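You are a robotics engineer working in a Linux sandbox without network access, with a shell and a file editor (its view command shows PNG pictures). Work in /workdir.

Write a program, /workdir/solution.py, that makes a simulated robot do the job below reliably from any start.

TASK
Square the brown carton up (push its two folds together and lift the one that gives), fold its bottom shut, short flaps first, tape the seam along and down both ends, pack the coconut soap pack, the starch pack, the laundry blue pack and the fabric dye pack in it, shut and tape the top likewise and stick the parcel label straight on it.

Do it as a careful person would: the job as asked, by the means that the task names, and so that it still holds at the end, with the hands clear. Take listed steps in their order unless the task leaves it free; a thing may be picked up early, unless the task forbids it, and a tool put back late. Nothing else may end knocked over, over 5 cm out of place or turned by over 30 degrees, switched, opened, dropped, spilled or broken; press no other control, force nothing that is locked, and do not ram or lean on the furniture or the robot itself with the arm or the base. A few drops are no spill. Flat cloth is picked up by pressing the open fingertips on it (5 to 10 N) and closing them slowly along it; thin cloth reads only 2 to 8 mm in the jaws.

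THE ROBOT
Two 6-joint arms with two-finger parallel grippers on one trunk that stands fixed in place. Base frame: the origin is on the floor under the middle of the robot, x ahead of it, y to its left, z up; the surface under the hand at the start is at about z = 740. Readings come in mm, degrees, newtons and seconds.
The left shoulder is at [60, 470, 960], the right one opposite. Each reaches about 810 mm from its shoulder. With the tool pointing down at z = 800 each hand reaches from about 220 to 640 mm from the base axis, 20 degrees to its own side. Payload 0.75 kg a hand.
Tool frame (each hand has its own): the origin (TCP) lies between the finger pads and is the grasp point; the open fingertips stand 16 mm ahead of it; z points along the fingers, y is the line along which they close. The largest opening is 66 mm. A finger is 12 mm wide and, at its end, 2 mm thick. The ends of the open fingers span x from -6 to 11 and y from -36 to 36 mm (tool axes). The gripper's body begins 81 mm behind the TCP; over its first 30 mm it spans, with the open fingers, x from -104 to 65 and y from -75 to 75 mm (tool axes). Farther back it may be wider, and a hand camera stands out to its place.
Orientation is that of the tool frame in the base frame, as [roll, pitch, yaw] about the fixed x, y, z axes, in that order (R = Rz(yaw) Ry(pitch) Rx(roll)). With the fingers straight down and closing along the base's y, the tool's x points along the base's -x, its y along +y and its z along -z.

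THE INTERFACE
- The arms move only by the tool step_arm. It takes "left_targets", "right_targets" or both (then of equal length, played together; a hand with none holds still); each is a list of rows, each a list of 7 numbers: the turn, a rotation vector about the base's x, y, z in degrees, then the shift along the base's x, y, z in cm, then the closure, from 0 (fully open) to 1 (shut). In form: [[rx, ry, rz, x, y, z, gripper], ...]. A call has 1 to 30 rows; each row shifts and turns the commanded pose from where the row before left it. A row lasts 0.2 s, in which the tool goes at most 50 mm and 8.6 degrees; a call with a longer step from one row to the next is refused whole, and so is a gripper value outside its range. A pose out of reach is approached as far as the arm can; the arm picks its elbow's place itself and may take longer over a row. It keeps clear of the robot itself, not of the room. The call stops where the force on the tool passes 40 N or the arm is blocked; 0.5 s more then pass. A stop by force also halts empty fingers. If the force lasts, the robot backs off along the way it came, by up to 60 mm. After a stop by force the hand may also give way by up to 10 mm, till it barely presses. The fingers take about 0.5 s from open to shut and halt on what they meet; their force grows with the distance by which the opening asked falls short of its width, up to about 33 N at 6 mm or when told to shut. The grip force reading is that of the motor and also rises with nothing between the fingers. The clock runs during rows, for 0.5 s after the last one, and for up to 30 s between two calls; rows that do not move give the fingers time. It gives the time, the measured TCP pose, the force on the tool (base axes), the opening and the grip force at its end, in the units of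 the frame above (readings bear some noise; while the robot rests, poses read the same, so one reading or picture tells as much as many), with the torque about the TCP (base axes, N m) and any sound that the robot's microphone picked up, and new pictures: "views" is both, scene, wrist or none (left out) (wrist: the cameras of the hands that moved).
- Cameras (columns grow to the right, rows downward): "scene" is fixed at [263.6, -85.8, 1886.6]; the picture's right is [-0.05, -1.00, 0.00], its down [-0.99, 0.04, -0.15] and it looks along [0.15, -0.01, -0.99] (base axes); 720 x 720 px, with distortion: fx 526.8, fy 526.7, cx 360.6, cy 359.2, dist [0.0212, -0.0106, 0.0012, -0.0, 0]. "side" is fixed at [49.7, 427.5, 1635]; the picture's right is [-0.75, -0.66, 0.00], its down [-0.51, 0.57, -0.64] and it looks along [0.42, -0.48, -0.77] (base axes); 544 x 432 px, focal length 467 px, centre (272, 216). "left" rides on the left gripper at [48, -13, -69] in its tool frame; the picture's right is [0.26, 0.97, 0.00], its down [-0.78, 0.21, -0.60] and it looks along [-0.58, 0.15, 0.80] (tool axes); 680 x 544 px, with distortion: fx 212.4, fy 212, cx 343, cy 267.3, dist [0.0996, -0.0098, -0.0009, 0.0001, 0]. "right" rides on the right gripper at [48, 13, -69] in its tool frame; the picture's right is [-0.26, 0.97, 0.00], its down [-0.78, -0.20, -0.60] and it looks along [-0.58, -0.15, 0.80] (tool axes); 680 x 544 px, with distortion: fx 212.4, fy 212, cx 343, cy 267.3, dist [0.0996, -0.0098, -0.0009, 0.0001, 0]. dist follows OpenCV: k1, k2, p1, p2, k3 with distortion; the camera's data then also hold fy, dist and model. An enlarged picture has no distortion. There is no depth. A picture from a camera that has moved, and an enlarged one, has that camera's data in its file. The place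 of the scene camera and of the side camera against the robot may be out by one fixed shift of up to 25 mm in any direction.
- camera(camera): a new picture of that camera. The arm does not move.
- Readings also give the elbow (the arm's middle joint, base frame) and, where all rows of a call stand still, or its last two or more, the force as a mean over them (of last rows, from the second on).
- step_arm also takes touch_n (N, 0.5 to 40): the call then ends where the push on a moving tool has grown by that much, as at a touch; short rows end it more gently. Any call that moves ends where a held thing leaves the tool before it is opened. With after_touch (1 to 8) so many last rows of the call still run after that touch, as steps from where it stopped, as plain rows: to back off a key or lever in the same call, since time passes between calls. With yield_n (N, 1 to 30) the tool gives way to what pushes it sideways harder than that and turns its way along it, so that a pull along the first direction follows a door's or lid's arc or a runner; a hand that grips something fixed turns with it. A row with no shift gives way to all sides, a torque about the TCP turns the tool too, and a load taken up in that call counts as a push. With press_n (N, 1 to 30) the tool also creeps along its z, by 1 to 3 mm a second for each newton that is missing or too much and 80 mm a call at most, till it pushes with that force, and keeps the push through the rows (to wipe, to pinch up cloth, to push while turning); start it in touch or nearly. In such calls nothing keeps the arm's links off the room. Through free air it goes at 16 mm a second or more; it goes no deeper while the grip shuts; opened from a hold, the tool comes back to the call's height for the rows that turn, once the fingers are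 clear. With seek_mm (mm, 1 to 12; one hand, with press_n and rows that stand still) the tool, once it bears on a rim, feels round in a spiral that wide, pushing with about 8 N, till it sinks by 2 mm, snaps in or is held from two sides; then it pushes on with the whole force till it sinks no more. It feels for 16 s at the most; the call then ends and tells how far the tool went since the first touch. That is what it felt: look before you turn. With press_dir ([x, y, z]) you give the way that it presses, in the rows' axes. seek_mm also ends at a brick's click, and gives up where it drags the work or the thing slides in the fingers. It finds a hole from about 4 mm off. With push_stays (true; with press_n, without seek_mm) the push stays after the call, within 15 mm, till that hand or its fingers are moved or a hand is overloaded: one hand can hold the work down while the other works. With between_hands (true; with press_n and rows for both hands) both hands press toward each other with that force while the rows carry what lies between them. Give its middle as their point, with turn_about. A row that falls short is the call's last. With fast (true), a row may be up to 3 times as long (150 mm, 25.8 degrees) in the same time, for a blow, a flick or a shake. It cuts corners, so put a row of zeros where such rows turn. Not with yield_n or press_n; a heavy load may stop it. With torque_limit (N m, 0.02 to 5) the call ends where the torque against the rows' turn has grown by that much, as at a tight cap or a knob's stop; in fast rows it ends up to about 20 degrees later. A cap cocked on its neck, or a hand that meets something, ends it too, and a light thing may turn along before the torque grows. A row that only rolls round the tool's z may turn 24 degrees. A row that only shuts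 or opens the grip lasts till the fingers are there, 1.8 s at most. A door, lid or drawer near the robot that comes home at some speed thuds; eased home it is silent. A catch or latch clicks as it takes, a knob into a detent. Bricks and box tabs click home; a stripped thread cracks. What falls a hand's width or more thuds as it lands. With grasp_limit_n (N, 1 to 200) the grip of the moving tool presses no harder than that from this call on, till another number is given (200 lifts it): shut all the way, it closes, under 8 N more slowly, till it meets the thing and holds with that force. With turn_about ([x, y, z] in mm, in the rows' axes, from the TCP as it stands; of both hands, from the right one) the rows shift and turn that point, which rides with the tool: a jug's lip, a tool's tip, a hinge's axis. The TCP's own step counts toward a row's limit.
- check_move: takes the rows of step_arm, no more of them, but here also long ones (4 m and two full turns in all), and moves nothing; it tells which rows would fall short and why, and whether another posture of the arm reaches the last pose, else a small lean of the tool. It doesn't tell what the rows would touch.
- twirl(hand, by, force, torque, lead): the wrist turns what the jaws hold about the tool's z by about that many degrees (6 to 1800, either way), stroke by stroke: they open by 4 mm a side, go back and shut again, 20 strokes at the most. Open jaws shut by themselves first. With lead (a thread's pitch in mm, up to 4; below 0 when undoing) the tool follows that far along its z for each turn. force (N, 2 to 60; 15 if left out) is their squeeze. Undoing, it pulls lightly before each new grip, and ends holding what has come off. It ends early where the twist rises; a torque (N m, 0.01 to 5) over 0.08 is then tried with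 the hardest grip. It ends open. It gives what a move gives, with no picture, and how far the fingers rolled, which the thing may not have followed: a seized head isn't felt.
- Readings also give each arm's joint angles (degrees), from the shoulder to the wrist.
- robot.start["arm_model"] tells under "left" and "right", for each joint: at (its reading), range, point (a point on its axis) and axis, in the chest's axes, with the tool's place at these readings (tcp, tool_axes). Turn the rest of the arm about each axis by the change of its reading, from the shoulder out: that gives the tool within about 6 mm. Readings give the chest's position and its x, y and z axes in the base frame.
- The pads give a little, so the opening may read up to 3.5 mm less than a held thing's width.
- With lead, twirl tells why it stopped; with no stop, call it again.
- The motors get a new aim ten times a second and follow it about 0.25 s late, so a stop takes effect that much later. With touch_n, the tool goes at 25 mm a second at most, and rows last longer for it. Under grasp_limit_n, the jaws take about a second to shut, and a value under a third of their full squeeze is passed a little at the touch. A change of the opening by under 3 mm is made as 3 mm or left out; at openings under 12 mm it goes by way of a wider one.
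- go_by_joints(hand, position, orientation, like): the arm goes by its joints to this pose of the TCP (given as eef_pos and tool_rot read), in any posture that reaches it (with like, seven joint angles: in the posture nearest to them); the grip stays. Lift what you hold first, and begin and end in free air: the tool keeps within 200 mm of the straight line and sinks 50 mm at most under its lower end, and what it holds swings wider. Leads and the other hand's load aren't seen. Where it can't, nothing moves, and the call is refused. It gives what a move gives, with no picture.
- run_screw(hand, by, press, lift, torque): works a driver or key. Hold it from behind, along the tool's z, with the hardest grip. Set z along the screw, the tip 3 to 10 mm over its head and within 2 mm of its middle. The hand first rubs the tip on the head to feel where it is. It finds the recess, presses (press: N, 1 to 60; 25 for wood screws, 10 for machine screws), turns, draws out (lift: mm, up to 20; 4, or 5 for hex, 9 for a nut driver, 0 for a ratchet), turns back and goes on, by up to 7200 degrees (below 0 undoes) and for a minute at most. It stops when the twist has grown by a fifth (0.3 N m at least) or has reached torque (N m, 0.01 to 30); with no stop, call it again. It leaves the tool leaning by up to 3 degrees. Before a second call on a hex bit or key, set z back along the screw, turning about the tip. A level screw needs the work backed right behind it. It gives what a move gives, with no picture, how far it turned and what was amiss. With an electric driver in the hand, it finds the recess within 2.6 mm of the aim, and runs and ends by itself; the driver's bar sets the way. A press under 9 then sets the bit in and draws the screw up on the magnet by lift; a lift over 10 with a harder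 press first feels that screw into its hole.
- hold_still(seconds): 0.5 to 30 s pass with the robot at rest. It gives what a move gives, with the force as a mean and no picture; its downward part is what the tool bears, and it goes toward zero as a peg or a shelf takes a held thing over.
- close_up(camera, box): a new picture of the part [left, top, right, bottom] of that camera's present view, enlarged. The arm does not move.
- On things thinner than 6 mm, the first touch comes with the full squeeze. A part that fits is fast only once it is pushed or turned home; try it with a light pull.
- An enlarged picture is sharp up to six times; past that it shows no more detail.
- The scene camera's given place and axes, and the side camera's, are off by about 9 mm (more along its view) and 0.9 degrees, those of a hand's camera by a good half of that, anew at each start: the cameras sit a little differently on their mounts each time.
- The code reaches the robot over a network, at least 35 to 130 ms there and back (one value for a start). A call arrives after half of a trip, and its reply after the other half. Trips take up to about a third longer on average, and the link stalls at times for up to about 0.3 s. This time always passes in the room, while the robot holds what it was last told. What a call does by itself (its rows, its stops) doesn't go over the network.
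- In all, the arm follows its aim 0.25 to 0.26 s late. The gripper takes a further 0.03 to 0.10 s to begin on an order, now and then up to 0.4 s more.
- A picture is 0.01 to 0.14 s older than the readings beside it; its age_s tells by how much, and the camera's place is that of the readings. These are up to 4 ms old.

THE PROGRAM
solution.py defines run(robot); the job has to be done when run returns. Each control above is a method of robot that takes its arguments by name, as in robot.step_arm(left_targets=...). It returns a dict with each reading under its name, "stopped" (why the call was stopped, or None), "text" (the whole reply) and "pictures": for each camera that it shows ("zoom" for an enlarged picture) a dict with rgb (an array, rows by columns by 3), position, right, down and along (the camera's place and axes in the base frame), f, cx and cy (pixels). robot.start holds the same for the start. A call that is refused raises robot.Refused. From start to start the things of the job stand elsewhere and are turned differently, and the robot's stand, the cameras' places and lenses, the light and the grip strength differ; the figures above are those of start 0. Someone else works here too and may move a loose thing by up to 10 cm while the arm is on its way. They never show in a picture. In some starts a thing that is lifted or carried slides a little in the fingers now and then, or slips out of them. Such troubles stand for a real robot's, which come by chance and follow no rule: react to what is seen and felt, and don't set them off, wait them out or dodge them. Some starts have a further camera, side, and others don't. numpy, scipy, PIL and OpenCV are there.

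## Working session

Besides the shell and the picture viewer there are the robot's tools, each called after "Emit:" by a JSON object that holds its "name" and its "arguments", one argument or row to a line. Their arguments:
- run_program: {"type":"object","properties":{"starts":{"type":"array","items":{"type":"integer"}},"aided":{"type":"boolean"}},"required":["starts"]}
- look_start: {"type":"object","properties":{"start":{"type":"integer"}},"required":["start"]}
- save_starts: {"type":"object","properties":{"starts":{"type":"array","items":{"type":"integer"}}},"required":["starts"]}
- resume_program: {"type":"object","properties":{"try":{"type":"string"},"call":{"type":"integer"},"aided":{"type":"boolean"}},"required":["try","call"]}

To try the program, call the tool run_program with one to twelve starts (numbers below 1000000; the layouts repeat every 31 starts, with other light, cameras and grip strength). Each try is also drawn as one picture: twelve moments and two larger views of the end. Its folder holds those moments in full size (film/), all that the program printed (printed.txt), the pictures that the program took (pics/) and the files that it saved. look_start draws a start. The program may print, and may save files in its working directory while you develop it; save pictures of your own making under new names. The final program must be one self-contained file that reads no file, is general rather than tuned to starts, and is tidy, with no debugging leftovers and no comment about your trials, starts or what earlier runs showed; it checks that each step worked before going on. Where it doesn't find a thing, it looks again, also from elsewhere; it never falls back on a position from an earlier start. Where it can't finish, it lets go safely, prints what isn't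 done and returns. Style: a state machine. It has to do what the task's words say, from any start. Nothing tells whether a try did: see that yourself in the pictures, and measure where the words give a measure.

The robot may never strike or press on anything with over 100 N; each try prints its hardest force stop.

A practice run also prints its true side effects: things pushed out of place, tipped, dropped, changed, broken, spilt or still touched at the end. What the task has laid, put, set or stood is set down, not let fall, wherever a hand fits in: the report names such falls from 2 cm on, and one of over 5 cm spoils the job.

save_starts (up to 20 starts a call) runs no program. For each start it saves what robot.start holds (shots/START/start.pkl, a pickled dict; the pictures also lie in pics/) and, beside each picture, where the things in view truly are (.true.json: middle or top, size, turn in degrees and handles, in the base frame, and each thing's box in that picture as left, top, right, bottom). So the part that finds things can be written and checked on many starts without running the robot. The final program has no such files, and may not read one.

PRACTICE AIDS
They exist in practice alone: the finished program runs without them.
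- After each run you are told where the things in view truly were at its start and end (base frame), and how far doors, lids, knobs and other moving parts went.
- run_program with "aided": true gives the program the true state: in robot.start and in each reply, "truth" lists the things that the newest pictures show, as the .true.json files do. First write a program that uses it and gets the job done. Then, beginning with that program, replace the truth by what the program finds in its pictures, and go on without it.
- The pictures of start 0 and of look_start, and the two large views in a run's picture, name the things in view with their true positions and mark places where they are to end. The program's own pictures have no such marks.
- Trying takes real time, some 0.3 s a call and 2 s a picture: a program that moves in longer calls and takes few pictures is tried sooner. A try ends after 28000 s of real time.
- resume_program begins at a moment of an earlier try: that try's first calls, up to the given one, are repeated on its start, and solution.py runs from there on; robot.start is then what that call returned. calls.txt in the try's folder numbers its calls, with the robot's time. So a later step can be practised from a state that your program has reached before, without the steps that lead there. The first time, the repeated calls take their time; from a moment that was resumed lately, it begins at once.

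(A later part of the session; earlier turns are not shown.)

```bash
cd /workdir; ls; wc -l src/* dev/*
```

```text
dev
last.sh
mk.py
mont.py
pics
runs
shots
show.sh
solution.py
src
start0
v
   347 src/a_motion.py
   226 src/d_job.py
    56 dev/cal1.py
    27 dev/cal2.py
    25 dev/cal3.py
    29 dev/cal4.py
    55 dev/dry.py
    11 dev/e1.py
    21 dev/e10.py
    24 dev/e11.py
    15 dev/e12.py
    12 dev/e13.py
    15 dev/e2.py
    19 dev/e3.py
    19 dev/e4.py
    21 dev/e5.py
    16 dev/e6.py
    58 dev/e7.py
    48 dev/e8.py
    14 dev/e9.py
    22 dev/fr.py
    19 dev/fr2.py
    15 dev/fr3.py
    13 dev/grid.py
   130 dev/lib0.py
   195 dev/lib1.py
    21 dev/rect.py
    13 dev/room.py
    97 dev/shim.py
   123 dev/steps.py
    29 dev/stiff.py
    10 dev/t.py
     8 dev/x1.py
  1753 total
```

```bash
cd /workdir; cat src/a_motion.py
```

```text
"""Squares up a flat carton, tapes its bottom, packs it, tapes its top and labels it.

Lengths are in mm, angles in degrees, forces in newtons, all in the base frame unless said otherwise.
"""
from collections import namedtuple

import cv2
import numpy as np
from scipy.optimize import least_squares
from scipy.spatial.transform import Rotation

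TABLE = 740.0
X, Y, Z = np.eye(3)
ZERO = np.zeros(3)


class Trouble(Exception):
    """A step did not go as it should."""


class Blocked(Trouble):
    """A motion was stopped by force or fell short."""


# ------------------------------------------------------------------ geometry

def vec(*values):
    return np.array(values, float)


def unit(v):
    return np.asarray(v, float) / np.linalg.norm(v)


def sin(a):
    return np.sin(np.radians(a))


def cos(a):
    return np.cos(np.radians(a))


def tan(a):
    return np.tan(np.radians(a))


def atan2(y, x):
    return np.degrees(np.arctan2(y, x))


def wrap(a, period=360):
    return (a + period / 2) % period - period / 2


def turn(rotvec):
    return Rotation.from_rotvec(rotvec, degrees=True).as_matrix()


def turn_between(a, b):
    """The rotation vector that takes the axes a to the axes b."""
    return Rotation.from_matrix(b @ a.T).as_rotvec(degrees=True)


def yaw(a):
    c, s = cos(a), sin(a)
    return np.array([[c, -s, 0], [s, c, 0], [0, 0, 1]])


def pitch(a):
    c, s = cos(a), sin(a)
    return np.array([[c, 0, s], [0, 1, 0], [-s, 0, c]])


def axes(z, y):
    """Tool axes with the fingers along z, closing as nearly along y as they can."""
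    z = unit(z)
    y = unit(y - z * (y @ z))
    return np.stack([np.cross(y, z), y, z], 1)


def leaning(y, *leans):
    """Tool axes that point down and close along y, with the wrist leant by each (direction, angle)."""
    return axes(-Z - sum(d * tan(a) for d, a in leans), y)


class Place:
    """A level frame on the table: u runs along a thing, n across it."""

    def __init__(self, x, y, heading):
        self.centre = vec(x, y, TABLE)
        self.heading = heading
        self.u, self.n = yaw(heading).T[:2]

    def at(self, u=0.0, n=0.0, z=0.0):
        return self.centre + self.u * u + self.n * n + Z * z

    def local(self, p):
        d = p - self.centre
        return vec(d @ self.u, d @ self.n, d[2])


# ------------------------------------------------------------------ the arms

HANDS = ("left", "right")
SIDE = {"left": -1, "right": 1}
SHOULDER = {"left": vec(60, 470, 960), "right": vec(60, -470, 960)}
UPPER_ARM, FOREARM, HAND, ELBOW_KINK = 305.94, 300.0, 199.7, 11.31
LOWEST, HIGHEST = vec(-170, -102, 4, -170, -103, -170), vec(170, 68, 176, 170, 124, 170)
STICTION = vec(0.2, 1.1, 0.5, 0.22, 0.23, 0.28)     # how far each joint stays behind its command
GIVE = vec(0.37, 0.27, 0.14, 0.59, 0.14, 2.1)       # how far each joint yields to one N m
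FINGERTIPS = vec(0, 0, 16)
FULL_OPENING = 66.0

Way = namedtuple("Way", "p R grip push", defaults=(None,) * 4)
Way.__doc__ = "A waypoint: the working point, tool axes, closure and force to exert; None keeps the last."


def links(hand, q):
    """The elbow, the wrist, the tool's axes and the six joint axes at the joint angles q."""
    s = SIDE[hand]
    trunk = yaw(s * q[0])
    forearm = trunk @ pitch(q[1] + q[2])
    rolled = forearm @ yaw(s * q[3])
    R = rolled @ pitch(q[4]) @ yaw(s * q[5])
    elbow = SHOULDER[hand] + (trunk @ pitch(q[1] + ELBOW_KINK))[:, 2] * UPPER_ARM
    wrist = elbow + forearm[:, 2] * FOREARM
    return elbow, wrist, R, (s * Z, trunk[:, 1], trunk[:, 1], s * forearm[:, 2], rolled[:, 1], s * R[:, 2])


def forward(hand, q):
    _, wrist, R, _ = links(hand, q)
    return wrist + R[:, 2] * HAND, R


def inverse(hand, p, R):
    """The joint angles (elbow up, wrist bent forward) of a TCP pose, or None where it is too far."""
    s = SIDE[hand]
    w = p - R[:, 2] * HAND - SHOULDER[hand]
    d = np.linalg.norm(w)
    if d > UPPER_ARM + FOREARM - 2:
        return None
    base = atan2(w[1], w[0])
    raised = np.degrees(np.arccos((UPPER_ARM ** 2 + d * d - FOREARM ** 2) / (2 * UPPER_ARM * d)))
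    bent = np.degrees(np.arccos((d * d - UPPER_ARM ** 2 - FOREARM ** 2) / (2 * UPPER_ARM * FOREARM)))
    shoulder = atan2(np.hypot(w[0], w[1]), w[2]) - raised - ELBOW_KINK
    elbow = bent + ELBOW_KINK
    M = (yaw(base) @ pitch(shoulder + elbow)).T @ R
    return vec(s * base, shoulder, elbow, s * atan2(M[1, 2], M[0, 2]),
               np.degrees(np.arccos(np.clip(M[2, 2], -1, 1))), s * atan2(M[2, 1], -M[2, 0]))


def sag(hand, q):
    """How far the joints sink under the arm's own weight."""
    _, _, R, axis = links(hand, q)
    moment, out = np.cross(R[:, 2], -Z), sin(q[1] + q[2])
    return vec(0, 1.2 * sin(q[1] + ELBOW_KINK) + 0.55 * out, 0.4 * out,
               0.55 * moment @ axis[3], 0.15 * moment @ axis[4], 0)


def strain(hand, q, force, point):
    """How far the joints' commands must lead for a point of the tool to exert a force."""
    elbow, wrist, R, axis = links(hand, q)
    p = wrist + R @ (point + Z * HAND)
    pivots = (SHOULDER[hand], SHOULDER[hand], elbow, wrist, wrist, wrist)
    return GIVE * vec(*[np.cross(p - o, force) @ a for o, a in zip(pivots, axis)]) / 1000


class Arm:
    """One arm's calibration, its load and what it was last told."""

    def __init__(self, hand):
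        self.hand = hand
        self.offset, self.shift = np.zeros(6), ZERO     # true pose = forward(reading + offset) + shift
        self.mount = np.zeros(6)                        # the hand camera's turn and shift on its mount
        self.point = FINGERTIPS                         # the working point, in the tool's frame
        self.weight, self.weight_at = 0.0, ZERO
        self.grip, self.push = 0.0, ZERO
        self.command = self.aim = None
        self.lag, self.trim = np.zeros(6), np.zeros(6)

    def pose(self, q):
        p, R = forward(self.hand, q + self.offset)
        return p + self.shift + R @ self.point, R

    def solve(self, p, R):
        """The joint readings that put the working point at p, or None where the arm can't."""
        q = inverse(self.hand, p - self.shift - R @ self.point, R)
        if q is None or np.any(q - self.offset < LOWEST) or np.any(q - self.offset > HIGHEST):
            return None
        return q - self.offset

    def lead(self, q, lag, push):
        """The TCP pose to command so that the soft joints come to rest at q."""
        load = strain(self.hand, q, push, self.point) + strain(self.hand, q, Z * self.weight, self.weight_at)
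        return forward(self.hand, q - sag(self.hand, q) + STICTION * lag + self.trim + load)

    def restart(self, command, q):
        self.command, self.aim, self.push = command, q, ZERO
        self.lag, self.trim = np.clip(sag(self.hand, q) / STICTION, -1, 1), np.zeros(6)


class Body:
    """Moves the two arms in true coordinates, allowing for their sag, friction and give."""

    def __init__(self, robot):
        self.robot = robot
        self.reading = robot.start
        self.arms = {hand: Arm(hand) for hand in HANDS}
        self.sounds = []

    def call(self, control, **arguments):
        try:
            reply = getattr(self.robot, control)(**arguments)
        except self.robot.Refused as refusal:
            raise Trouble(f"{control} was refused: {refusal}") from refusal
        if "left_eef_pos" in reply:
            self.reading = reply
        if reply.get("heard"):
            self.sounds += str(reply["heard"]).split(", ")
        return reply

    def joints(self, hand):
        return np.array(self.reading[hand + "_joint angles"], float)[[0, 1, 3, 4, 5, 6]]

    def pose(self, hand):
        return self.arms[hand].pose(self.joints(hand))

    def aim(self, hand):
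        return self.arms[hand].pose(self.arms[hand].aim)

    def miss(self, hand):
        """Where the working point is, less where it should be."""
        return self.pose(hand)[0] - self.aim(hand)[0]

    def opening(self, hand):
        return self.reading[hand + "_grip_width"]

    def wait(self, seconds):
        self.call("hold_still", seconds=seconds)

    def take_over(self, hand, p, R):
        """Brings an arm to a pose by the robot's own planner, which fixes its commanded pose."""
        angles = Rotation.from_matrix(R).as_euler("xyz", degrees=True)
        self.call("go_by_joints", hand=hand, position=p.tolist(), orientation=angles.tolist())
        self.arms[hand].restart((p, R), self.joints(hand))

    def grip(self, hand, closure, **options):
        """Shuts or opens the fingers with the arm at rest; gives the opening reached."""
        self.arms[hand].grip = closure
        self.call("step_arm", **{hand + "_targets": [[0, 0, 0, 0, 0, 0, closure]] * 2}, **options)
        return self.opening(hand)

    def move(self, ways, step=25, twist=6):
        """Straight moves through waypoints, the hands in time with each other; step is mm a row."""
        legs = {}
        for hand, way in ways.items():
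            arm = self.arms[hand]
            legs[hand] = [Way(*self.aim(hand), arm.grip, arm.push)]
            for given in ([way] if isinstance(way, Way) else way):
                legs[hand].append(Way(*[old if new is None else new for old, new in zip(legs[hand][-1], given)]))
        paths = {hand: [] for hand in legs}
        for i in range(1, max(map(len, legs.values()))):
            pairs = {hand: (leg[min(i - 1, len(leg) - 1)], leg[min(i, len(leg) - 1)]) for hand, leg in legs.items()}
            rows = max(max(np.linalg.norm(b.p - a.p) / step, np.linalg.norm(turn_between(a.R, b.R)) / twist,
                           np.linalg.norm(b.push - a.push) / 4) for a, b in pairs.values())
            rows = max(1, int(np.ceil(rows - 1e-6)))
            for hand, (a, b) in pairs.items():
                for k in np.arange(1, rows + 1) / rows:
                    q = self.arms[hand].solve(a.p + (b.p - a.p) * k, turn(turn_between(a.R, b.R) * k) @ a.R)
                    last = paths[hand][-1][0] if paths[hand] else self.arms[hand].aim
                    if q is None or np.abs(q - last).max() > 60:
                        raise Trouble(f"the {hand} arm can't go straight to {b.p.round()}")
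                    paths[hand].append((q, b.grip, a.push + (b.push - a.push) * k))
        self.play(paths)

    def swing(self, ways, step=42, twist=7.5):
        """Moves through free air with the joints turning evenly."""
        ends = {hand: self.arms[hand].solve(way.p, way.R) for hand, way in ways.items()}
        for hand, q in ends.items():
            if q is None:
                raise Trouble(f"the {hand} arm can't reach {ways[hand].p.round()}")
        rows = 1
        for hand, q in ends.items():
            poses = [forward(hand, k) for k in np.linspace(self.arms[hand].aim, q, 11)]
            for (p, R), (p2, R2) in zip(poses, poses[1:]):
                rows = max(rows, 10 * np.linalg.norm(p2 - p) / step, 10 * np.linalg.norm(turn_between(R, R2)) / twist)
        paths = {}
        for hand, q in ends.items():
            arm = self.arms[hand]
            grip = arm.grip if ways[hand].grip is None else ways[hand].grip
            paths[hand] = [(k, grip, ZERO) for k in np.linspace(arm.aim, q, int(np.ceil(rows)) + 1)[1:]]
        self.play(paths)

    def settle(self, *hands, within=1.5, tries=3):
        """Trims the commands of free hands until they stand where they should."""
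        for _ in range(tries):
            astray = [hand for hand in hands if np.linalg.norm(self.miss(hand)) > within]
            if not astray:
                return
            for hand in astray:
                arm = self.arms[hand]
                error = arm.aim - self.joints(hand)
                wrong, onward = np.abs(error) > 0.1, np.sign(error) == np.sign(arm.lag)
                arm.trim = np.clip(arm.trim + error * wrong * np.where(onward, 0.9, 0.5), -0.7, 0.7)
                lag = np.sign(error) * np.where(onward, np.maximum(np.abs(arm.lag), 0.8), 0.5)
                arm.lag = np.where(wrong, lag, arm.lag)
            self.play({hand: [(self.arms[hand].aim, self.arms[hand].grip, self.arms[hand].push)] for hand in astray})

    def play(self, paths):
        """Sends paths of (joint angles, closure, force) to the robot as rows."""
        states = {}
        for hand, path in paths.items():
            arm = self.arms[hand]
            states[hand] = [(arm.command, arm.aim, arm.lag, arm.grip, arm.push)]
            for q, grip, push in path:
                _, last, lag, _, _ = states[hand][-1]
                lag = np.clip(lag + (q - last) / 0.15, -1, 1)
                states[hand].append((arm.lead(q, lag, push), q, lag, grip, push))
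        rows, after = {hand: [] for hand in paths}, {hand: [] for hand in paths}
        for i in range(1, len(next(iter(states.values())))):
            steps = {hand: (s[i][0][0] - s[i - 1][0][0], turn_between(s[i - 1][0][1], s[i][0][1]))
                     for hand, s in states.items()}
            parts = 1 + int(max(max(np.linalg.norm(d) / 49, np.linalg.norm(r) / 8.5) for d, r in steps.values()))
            for hand, (shift, rotvec) in steps.items():
                (p, R), q = states[hand][i - 1][:2]
                _, q2, lag, grip, push = states[hand][i]
                for k in np.arange(1, parts + 1) / parts:
                    rows[hand].append([float(v) for v in (*rotvec / parts, *shift / parts / 10, grip)])
                    after[hand].append(((p + shift * k, turn(rotvec * k) @ R), q + (q2 - q) * k, lag, grip, push))
        for i in range(0, len(next(iter(rows.values()))), 30):
            reply = self.call("step_arm", **{hand + "_targets": rows[hand][i:i + 30] for hand in rows})
            short = any("out of reach" in key for key in reply)
            for hand in rows:
                arm = self.arms[hand]
                arm.command, arm.aim, arm.lag, arm.grip, arm.push = after[hand][i:i + 30][-1]
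            if reply["stopped"] or short:
                for hand in rows:
                    self.regain(hand, after[hand][i:i + 30], "now the measured" in str(reply["stopped"]))
                raise Blocked(reply["stopped"] or "a pose was out of reach")

    def regain(self, hand, planned, reset):
        """Works out the commanded pose after a call that ended early."""
        p = vec(*self.reading[hand + "_eef_pos"])
        R = Rotation.from_euler("xyz", self.reading[hand + "_tool_rot"], degrees=True).as_matrix()
        q = self.joints(hand)
        nearest = min(planned, key=lambda state: np.abs(state[1] - q).sum())
        self.arms[hand].restart((p, R) if reset else nearest[0], q)
```

```bash
cd /workdir; cat src/d_job.py; cat dev/shim.py; cat dev/x1.py; cat mk.py
```

```text
# ------------------------------------------------------------------ the job

LENGTH, WIDTH, CARD, FLAP = 220.0, 150.0, 3.5, 76.0     # the carton between its creases, its card, a flap
END_WALL = LENGTH / 2 + CARD
SEAM_HEIGHT = {"bottom": 179.0, "top": 105.5}           # of the shut flaps, with that face of the carton up
STATION_X, STATION_HEADING = 390.0, -44.0
GUN_LEAN, GUN_WEIGHT, ROLLER_RADIUS = 40.0, 4.5, 12.0
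GUN_GRIP = vec(55.5, 0, -9)                             # from the handle's middle: along, to the left, up
GUN_ROLLER, GUN_BALANCE = vec(235, -33, 0), vec(110, 10, 0)


class Job:
    """The steps of the job; each is a state of the machine and gives the next one."""

    def __init__(self, body, eyes):
        self.body, self.eyes = body, eyes
        self.face = "bottom"
        self.carton = self.station = self.gun = self.gun_axes = None
        self.skew = 0.0

    def park(self, *hands):
        self.body.swing({hand: Way(vec(330, -400 * SIDE[hand], 1060), leaning(Y)) for hand in hands})

    def nudge(self, shifts, step=15):
        self.body.move({hand: Way(self.body.aim(hand)[0] + shift, push=ZERO) for hand, shift in shifts.items()}, step)

    # ---- squaring

    def square(self):
        body = self.body
        K = self.eyes.flat_carton()
        body.arms["right"].point = vec(-6, 0, 16)

        def post(u, z, lean=29):
            return Way(K.at(u, 0, z), leaning(-K.u, (-K.u, lean)), 1.0)

        def lifter(u, z, lean=10):
            return Way(K.at(u, 0, z), leaning(-K.n, (K.u, lean)), 0.8)

        def arc(angle, inside):
            r = WIDTH - inside
            return lifter(110 + r * cos(angle), floor + CARD + r * sin(angle), np.interp(angle, [20, 60], [10, 20]))

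        def guard(angle):
            height = np.interp(angle, [68, 78, 88, 100], [0, 10, 22, 36])
            return post(-114 + height / tan(angle), rest + height, np.interp(angle, [68, 78, 88, 100], [29, 35, 42, 50]))

        body.swing({"left": post(-119, 90), "right": lifter(269, 90)})
        body.move({"left": post(-119, 8), "right": lifter(269, 9)}, 12)
        body.move({"left": post(-119, -4), "right": lifter(269, -2)}, 4)
        rest, floor = body.pose("left")[0][2] - TABLE + 0.5, body.pose("right")[0][2] - TABLE - 1
        z = floor + 7.5
        for _ in range(4):
            body.move({"left": post(-116, rest), "right": [lifter(268, z + 4), lifter(268, z), lifter(261, z)]}, 4)
            excess = body.pose("right")[0][2] - TABLE - floor - 8.3
            if abs(excess) < 1.3:
                break
            z -= 0.8 * excess
        body.move({"left": [post(-113, rest), post(-103, rest)], "right": [lifter(259, z), lifter(234, z)]}, 4)
        body.move({"right": lifter(229, z + 22)}, 4)
        body.move({"left": [post(u, rest) for u in (-104, -106, -108)],
                   "right": [arc(18, 24), arc(28, 15), arc(38, 9)]}, 6)
        body.move({"left": post(-110, rest), "right": [arc(a, 5) for a in (48, 58, 68)]}, 8)
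        angles = (73, 78, 83, 88, 94, 100)
        body.move({"left": [guard(a) for a in angles], "right": [arc(a, 4) for a in angles]}, 6)
        self.nudge({hand: K.u * 100 for hand in HANDS}, 10)
        held, start = body.aim("right")[0], body.aim("left")[0]

        def over(angle, up=0):
            return Way(held + K.u * 148 * (cos(angle) - cos(97)) + Z * (148 * (sin(angle) - sin(97)) + up))

        body.move({"left": [Way(start - K.u * 30 + Z * 10), Way(start - K.u * 140 + Z * 160)],
                   "right": [over(103), over(109)]}, 14)
        body.move({"right": [over(a) for a in np.linspace(109, 139, 5)]}, 8)
        body.wait(3)
        body.move({"right": [over(a) for a in np.linspace(139, 85, 8)]}, 8)
        body.move({"right": [over(60, 15), over(40, 120)]}, 14)
        body.arms["right"].point = FINGERTIPS
        self.park(*HANDS)
        return self.stand_up

    def stand_up(self):
        body = self.body
        K, skew = self.eyes.lying_tube()
        S = self.station = Place(STATION_X, max(-45, self.eyes.free_from() + 150), STATION_HEADING)
        lying, standing = np.stack([K.u, K.n, Z], 1), np.stack([S.u, -Z, S.n], 1)
        first = K.at(WIDTH * cos(skew), -90, 1.5 * CARD + WIDTH * sin(skew))
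        last = S.at(0, WIDTH / 2 + CARD / 2, 216)

        def pinch(frame, dip):
            return frame @ axes(vec(sin(24), cos(24), -tan(dip)), Z)

        R = pinch(lying, 14)
        body.swing({"left": Way(first - R[:, 2] * 62 + Z * 50, R, 0.25)})
        body.move({"left": [Way(first - R[:, 2] * 62 - Z * 4), Way(first - Z * 2)]}, 14)
        body.settle("left")
        if not 1.0 < body.grip("left", 1.0) + 1 < 8:
            raise Trouble("the flap is not in the fingers")
        ways = []
        for k in np.linspace(0, 1, 13):
            p = first + (last - first) * k
            p[2] = TABLE + 216 * sin(90 * k) + 155 * cos(90 * k) + 28
            ways.append(Way(p, pinch(turn(turn_between(lying, standing) * k) @ lying, 14 * (1 - k))))
        body.move({"left": ways}, 18, 5)
        body.move({"left": Way(last)}, 6)
        body.grip("left", 0.6)
        self.nudge({"left": -body.aim("left")[1][:, 2] * 80})
        self.park("left")
        return self.fold_short_flaps

    # ---- shutting a face

    def fold_short_flaps(self):
        body = self.body
        K = self.eyes.standing_carton(self.face, 0, 0)
        hinge = SEAM_HEIGHT[self.face] - 7

        def fork(hand, angle, along, grip, off=0.0):
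            out = K.u * SIDE[hand]
            lean = np.interp(angle, [90, 150], [20, 7])
            z = -Z - out * tan(lean) + K.n * tan(20)
            R = axes(z, np.cross(z, K.n))
            p = K.at(SIDE[hand] * LENGTH / 2, 35, hinge) + (Z * cos(angle) - out * sin(angle)) * along
            p = p + (out * cos(angle) + Z * sin(angle)) * (CARD + off + 3 * sin(angle))
            return Way(p + R[:, 1] * (1 - grip) * FULL_OPENING / 2 * np.sign(R[:, 1] @ -out), R, grip)

        def both(poses, step):
            body.move({hand: [fork(hand, *pose) for pose in poses] for hand in HANDS}, step)

        body.swing({hand: fork(hand, 0, 88, 0.1, 25) for hand in HANDS})
        both([(0, 62, 0.1, 14)], 12)
        body.settle(*HANDS, within=2.5)
        both([(0, 62, 0.3), (10, 62, 0.3), (25, 61, 0.3), (45, 60, 0.3)], 5)
        both([(70, 58, 0.4), (90, 54, 0.4), (100, 48, 0.4)], 8)
        deepest = self.deepest
        both([(100, 56, 1.0)] + [(a, 56, 1.0) for a in np.linspace(110, deepest, 4)], 7)
        body.wait(4)
        both([(a, 56, 1.0) for a in (125, 100, 70)] + [(30, 100, 1.0)], 14)
        self.park(*HANDS)
        return self.fold_long_flaps

    def fold_long_flaps(self):
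        body = self.body
        K = self.eyes.standing_carton(self.face, 85, 0)
        hinge = SEAM_HEIGHT[self.face] - CARD

        def finger(hand, angle, along, off=0.0, push=0.0):
            out = -K.n * SIDE[hand]
            normal = out * cos(angle) + Z * sin(angle)
            p = K.at(-SIDE[hand] * np.interp(angle, [10, 40], [13, 0]), -SIDE[hand] * WIDTH / 2, hinge)
            p = p + (Z * cos(angle) - out * sin(angle)) * along + normal * (CARD + off)
            return Way(p, leaning(K.n, (K.u * SIDE[hand], 36)), 1.0, -normal * push)

        def both(poses, step):
            body.move({hand: [finger(hand, *pose) for pose in poses] for hand in HANDS}, step)

        body.swing({hand: finger(hand, 0, 110, 28) for hand in HANDS})
        both([(0, 58, 24)], 14)
        body.settle(*HANDS, within=2.5)
        both([(0, 56, 9), (10, 56, 8, 3), (20, 56, 7, 6), (30, 56, 5, 8), (45, 56, 3, 9), (60, 55, 1, 10),
              (75, 54, 0, 12), (90, 54, 0, 14)], 5)
        body.wait(4)
        both([(75, 54, 0, 6), (55, 56, 0, 0), (25, 100, 0, 0)], 12)
        self.park(*HANDS)
        return self.fetch_gun

    def fetch_gun(self):
        body, arm = self.body, self.body.arms["right"]
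        G = self.gun = self.eyes.lying_gun()
        for twist in sorted(range(-14, 15), key=abs):
            H = Place(*G.at(*GUN_GRIP)[:2], G.heading + twist)
            R = leaning(-H.n, (-H.u, GUN_LEAN))
            tip = H.at(0, 0, 20) + R[:, 2] * 16
            path = [arm.solve(tip + Z * up, R) for up in (0, 100, 200)]
            if all(q is not None and 100 < q[5] * np.sign(path[0][5]) < 166 for q in path):
                break
        self.gun_rest = Way(tip, R)
        body.swing({"right": Way(tip + Z * 130, R, 0.0)})
        body.move({"right": Way(tip)}, 15)
        body.settle("right")
        if not 17 < body.grip("right", 1.0) < 26:
            raise Trouble("the tape gun's handle is not in the fingers")
        self.gun_axes = R.T @ np.stack([H.u, H.n, Z], 1)
        arm.weight, arm.weight_at = GUN_WEIGHT, self.gun_axes @ (GUN_BALANCE - GUN_GRIP)
        body.move({"right": Way(tip + Z * 200)}, 14)
        arm.point = self.gun_axes @ (GUN_ROLLER - GUN_GRIP)
        return self.hold_flaps

    def roller(self, u, z, tilt, push=ZERO):
        """The roller's middle over the seam, z above the shut flaps, the handle tilted toward the far end."""
        K = self.carton
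        R = turn(-K.n * tilt) @ np.stack([-Z, K.u, -K.n], 1) @ self.gun_axes.T
        return Way(K.at(u, 0, SEAM_HEIGHT[self.face] + z), R, None, push)

    def hold_flaps(self):
        body = self.body
        K = self.carton = self.eyes.standing_carton(self.face, 88, 53)
        top = SEAM_HEIGHT[self.face]
        R = leaning(K.n, (-K.u, 45))
        body.swing({"left": Way(K.at(-85, 0, top + 85), R, 0.15)})
        body.move({"left": Way(K.at(-85, 0, top + 47))}, 12)
        body.settle("left")
        body.move({"left": [Way(K.at(-85, 0, top + 27), push=-Z * 8), Way(K.at(-85, 0, top + 4), R, 0.5, -Z * 22)]}, 5)
        return self.tape

    def tape(self):
        body, K, roller = self.body, self.carton, self.roller
        top, wall = SEAM_HEIGHT[self.face], END_WALL + ROLLER_RADIUS
        body.swing({"right": roller(wall + 70, 60, -8)})
        self.eyes.gun_in_hand(self)
        body.move({"right": roller(wall + 18, -60, -8)}, 15)
        body.settle("right", within=2)
        body.sounds = []
        body.move({"right": [roller(wall, -60, -8, -K.u * 8), roller(wall, -8, -8, -K.u * 8)]}, 4)
        if "rip" not in body.sounds:
            raise Trouble("the tape did not take hold")
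        body.move({"right": [roller(wall, 17, 0), roller(106, 18, 8), roller(106, 12, 10, -Z * 14),
                             roller(5, 12, 10, -Z * 14)]}, 8)
        R = leaning(K.n, (K.n, 42), (-K.u, 20))
        body.move({"left": [Way(K.at(-85, 0, top + 4), push=ZERO), Way(K.at(-85, 10, top + 35), grip=1.0),
                            Way(K.at(-50, 58, top + 25), R)]}, 12)
        body.move({"left": [Way(K.at(-50, 58, top + 3)), Way(push=-Z * 22)]}, 6)
        body.move({"right": roller(-104, 12, 10, -Z * 14)}, 8)
        return self.cut


# ================= dev shim
import pickle, re, time, base64
from PIL import Image
np.set_printoptions(precision=1,suppress=True,linewidth=160)
DRY=False
def log(*a):
    s=re.sub(r'\[ ','[',re.sub(r'  +',' ',' '.join(str(x) for x in a)))
    if DRY: DRYLOG.append(s); return
    with open('log.txt','a') as f: print(s,file=f)
CAL={0:{'left':([0.74,-0.12,-0.33,-0.81,0.89,1.56],[4.85,4.07,-0.92]),'right':([-0.92,0.23,-0.4,1.79,-1.38,-0.37],[-8.46,1.43,0.32])},
 4:{'left':([1.45,0.98,-1.46,-4.44,-2.69,1.37],[-14.58,1.23,-0.88]),'right':([-0.33,0.38,-0.41,0.21,2.49,-1.48],[4.45,1.76,0.08])},
 15:{'left':([-0.13,0.07,-0.28,1.43,2.52,0.66],[9.3,6.28,2.04]),'right':([0.65,0.07,-0.07,-2.56,0.3,2.55],[-1,3.64,-1.36])}}
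SCN={0:263.6,4:-89.0,15:97.6}
def dproj(c,P):
    P=np.atleast_2d(P)-c['position']; d=P@c['along']; return np.stack([c['cx']+c['f']*(P@c['right'])/d,c['cy']+c['f']*(P@c['down'])/d],1)
class DevBody(Body):
    n=0; truth={}; job=None; quiet=False
    def __getstate__(s): return {k:v for k,v in s.__dict__.items() if k not in('robot','reading','states')}
    def call(s,control,**a):
        r=Body.call(s,control,**a); s.n+=1; s.take(r)
        odd={k:v for k,v in r.items() if not k.startswith(('left_','right_','chest','stops so')) and 'allow a turn' not in k and k not in('t','text','pictures','truth') and v}
        if odd: log('  NOTE',str(odd)[:200])
        return r
    def take(s,r):
        if r.get('truth'): s.truth={t['name'].replace('brown carton','c').replace('blue tape ',''):t for t in r['truth']}
    def mark(s,name):
        if DRY: return
        if not hasattr(s,'states'): s.states={}
        s.states[s.n]=(name,pickle.dumps(s.job)); pickle.dump(s.states,open('states.pkl','wb')); log(f'== {name} @{s.n} t{s.reading["t"]:.0f}')
    def play(s,paths):
        try: Body.play(s,paths)
        finally:
            if not DRY and not s.quiet and len(next(iter(paths.values())))>1: log(f"#{s.n}",*[f"{h[0]} p{s.pose(h)[0].round().astype(int)} e{s.miss(h).round().astype(int)} F{vec(*s.reading[h+'_contact_force']).round().astype(int)} g{s.opening(h):.0f}" for h in paths if np.linalg.norm(s.miss(h))>0 ])
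    def swing(s,*a,**k):
        s.quiet=True
        try: Body.swing(s,*a,**k)
        finally: s.quiet=False
    def snap(s,name,P=None,mm=200,cam='side'):
        if DRY: return
        if P is None: r=s.call('camera',camera=cam); p=r['pictures'][cam]
        else:
            if cam not in s.cams: cam='scene'
            c=s.cams[cam]; half=c['f']*mm/np.linalg.norm(P-c['position']); u,v=dproj(c,P)[0]; H,W=c['shape'][:2]; hv=half*H/W
            u=np.clip(u,half,W-half); v=np.clip(v,hv,H-hv)
            r=s.call('close_up',camera=cam,box=[int(x) for x in (u-half,v-hv,u+half,v+hv)]); p=r['pictures']['zoom']
        if name: Image.fromarray(p['rgb']).save(f'p{s.n:03d}_{name}.png')
        s.tell()
    def tell(s):
        t=s.truth
        log('  T',' '.join(f"{k[2:].replace(' bottom','B').replace(' top','T').replace(' flap','').replace(' wall','W').replace('left','l').replace('right','r').replace('front','f').replace('back','b')}{v['now']:.0f}" for k,v in sorted(t.items()) if 'now' in v and abs(v['now'])>4),*[([int(x) for x in t[n]['centre']],t[n].get('yaw'),t[n].get('tilt')) for n in ('c',) if n in t])
class TruthEyes:
    def __init__(s,body): s.body=body
    def see(s,name): s.body.snap(None,cam='scene'); return s.body.truth
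    def frame(s):
        t=s.body.truth; c=vec(*t['c']['centre'])
        W=-unit(np.mean([x['axis'] for k,x in t.items() if k.endswith(' wall')],0))
        u=unit(np.mean([vec(*t['c '+k+' flap']['axis'])*g for k,g in (('front top',1),('front bottom',-1),('back top',-1),('back bottom',1)) if 'c '+k+' flap' in t],0))
        u=unit(u-W*(u@W)); return c,u,W,np.cross(u,W)
    def skew(s):
        t=s.body.truth; return np.mean([t[k]['now'] if 'left' in k or 'right' in k else 180-t[k]['now'] for k in t if k.endswith(' wall')])
    def flat_carton(s):
        t=s.see('flat'); s.gun=t['gun']; return Place(*t['c']['centre'][:2],t['c']['yaw'])
    def free_from(s): return s.gun['centre'][1]+64
    def lying_tube(s):
        t=s.see('tube')
        if s.skew()<70: raise Trouble('not square')
        return Place(*t['c']['centre'][:2],t['c']['yaw']),s.skew()
    def standing_carton(s,face,short,long):
        s.see('standing'); c,u,w,n=s.frame(); O=c+n*76.75+u*75*cos(s.skew())
        return Place(*O[:2],wrap(atan2(u[1],u[0])+45,180)-45)
    def lying_gun(s):
        t=s.see('gun')['gun']; return Place(*t['handles'][0][:2],t['yaw'])
    def gun_in_hand(s,job,fix=True):
        b=s.body; t=s.see('inhand')['gun']; a=b.arms['right']; p,R=b.pose('right'); p=p-R@a.point
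        H=R.T@(vec(*t['handles'][0])-p); d=R.T@(vec(*t['centre'])-vec(*t['handles'][0])); G=job.gun_axes
        tw=atan2(d[0],d[2]); G=pitch(tw-atan2(G[0,0],G[2,0]))@G; pt=H+G@GUN_ROLLER; log('  inhand',round(90-abs(tw),1),'grip',G.T@-H,'pt',pt,'was',a.point)
        if fix: job.gun_axes=G; a.point=pt
def boot(robot,state):
    if state:
        name,job=state[0],pickle.loads(state[1]); b=job.body; b.robot=robot; b.reading=robot.start; return job,name
    b=DevBody(robot); b.take(robot.start); P=robot.start['pictures']; b.start=min(SCN,key=lambda k:abs(SCN[k]-P['scene']['position'][0]))
    b.cams={k:dict({a:v for a,v in P[k].items() if a!='rgb'},shape=P[k]['rgb'].shape) for k in ('scene','side') if k in P}
    job=b.job=DevJob(b,TruthEyes(b))
    for h,a in b.arms.items():
        a.offset,a.shift=map(np.array,CAL[b.start][h]); b.take_over(h,vec(350,-450*SIDE[h],1080),leaning(Y))
    return job,'square'
def drive(robot,state,until=None,first=None):
    job,name=boot(robot,state); step=getattr(job,first or name)
    try:
        while step and step.__name__!=until:
            job.body.mark(step.__name__); step=step()
        if step: job.body.mark(step.__name__)
    except Trouble as e: log('TROUBLE',e); job.body.snap('trouble',vec(400,-30,830),300)
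    return job
STATE=None
class DevJob(Job):
    deepest=150
    def cut(s):
        b,K,r=s.body,s.carton,s.roller; wall=END_WALL+12
        b.snap('end',K.at(-80,0,170)); b.mark('cut')
        b.move({'right':[r(-wall-2,17,20),r(-wall-3,0,40),r(-wall,-12,46,K.u*7),r(-wall,-70,46,K.u*7)]},6)
        b.move({'right':r(-wall,-70,28,K.u*7)},4,3)
def run(robot): drive(robot,STATE,'cut')
"""mk.py exp.py [run call]: builds solution.py from src + shim + experiment (+ saved state for a resume)"""
import sys,pickle,base64,glob
def build(exp): return ''.join(open(f).read() for f in sorted(glob.glob('src/*.py'))+['dev/shim.py'])+open(exp).read()
if __name__=='__main__':
    src=build(sys.argv[1])
    if len(sys.argv)>2:
        st=pickle.load(open(glob.glob(f'runs/{sys.argv[2]}*/states.pkl')[0],'rb'))[int(sys.argv[3])]
        src+=f"STATE=pickle.loads(base64.b64decode({base64.b64encode(pickle.dumps(st))!r}))\n"
    open('solution.py','w').write(src)
```

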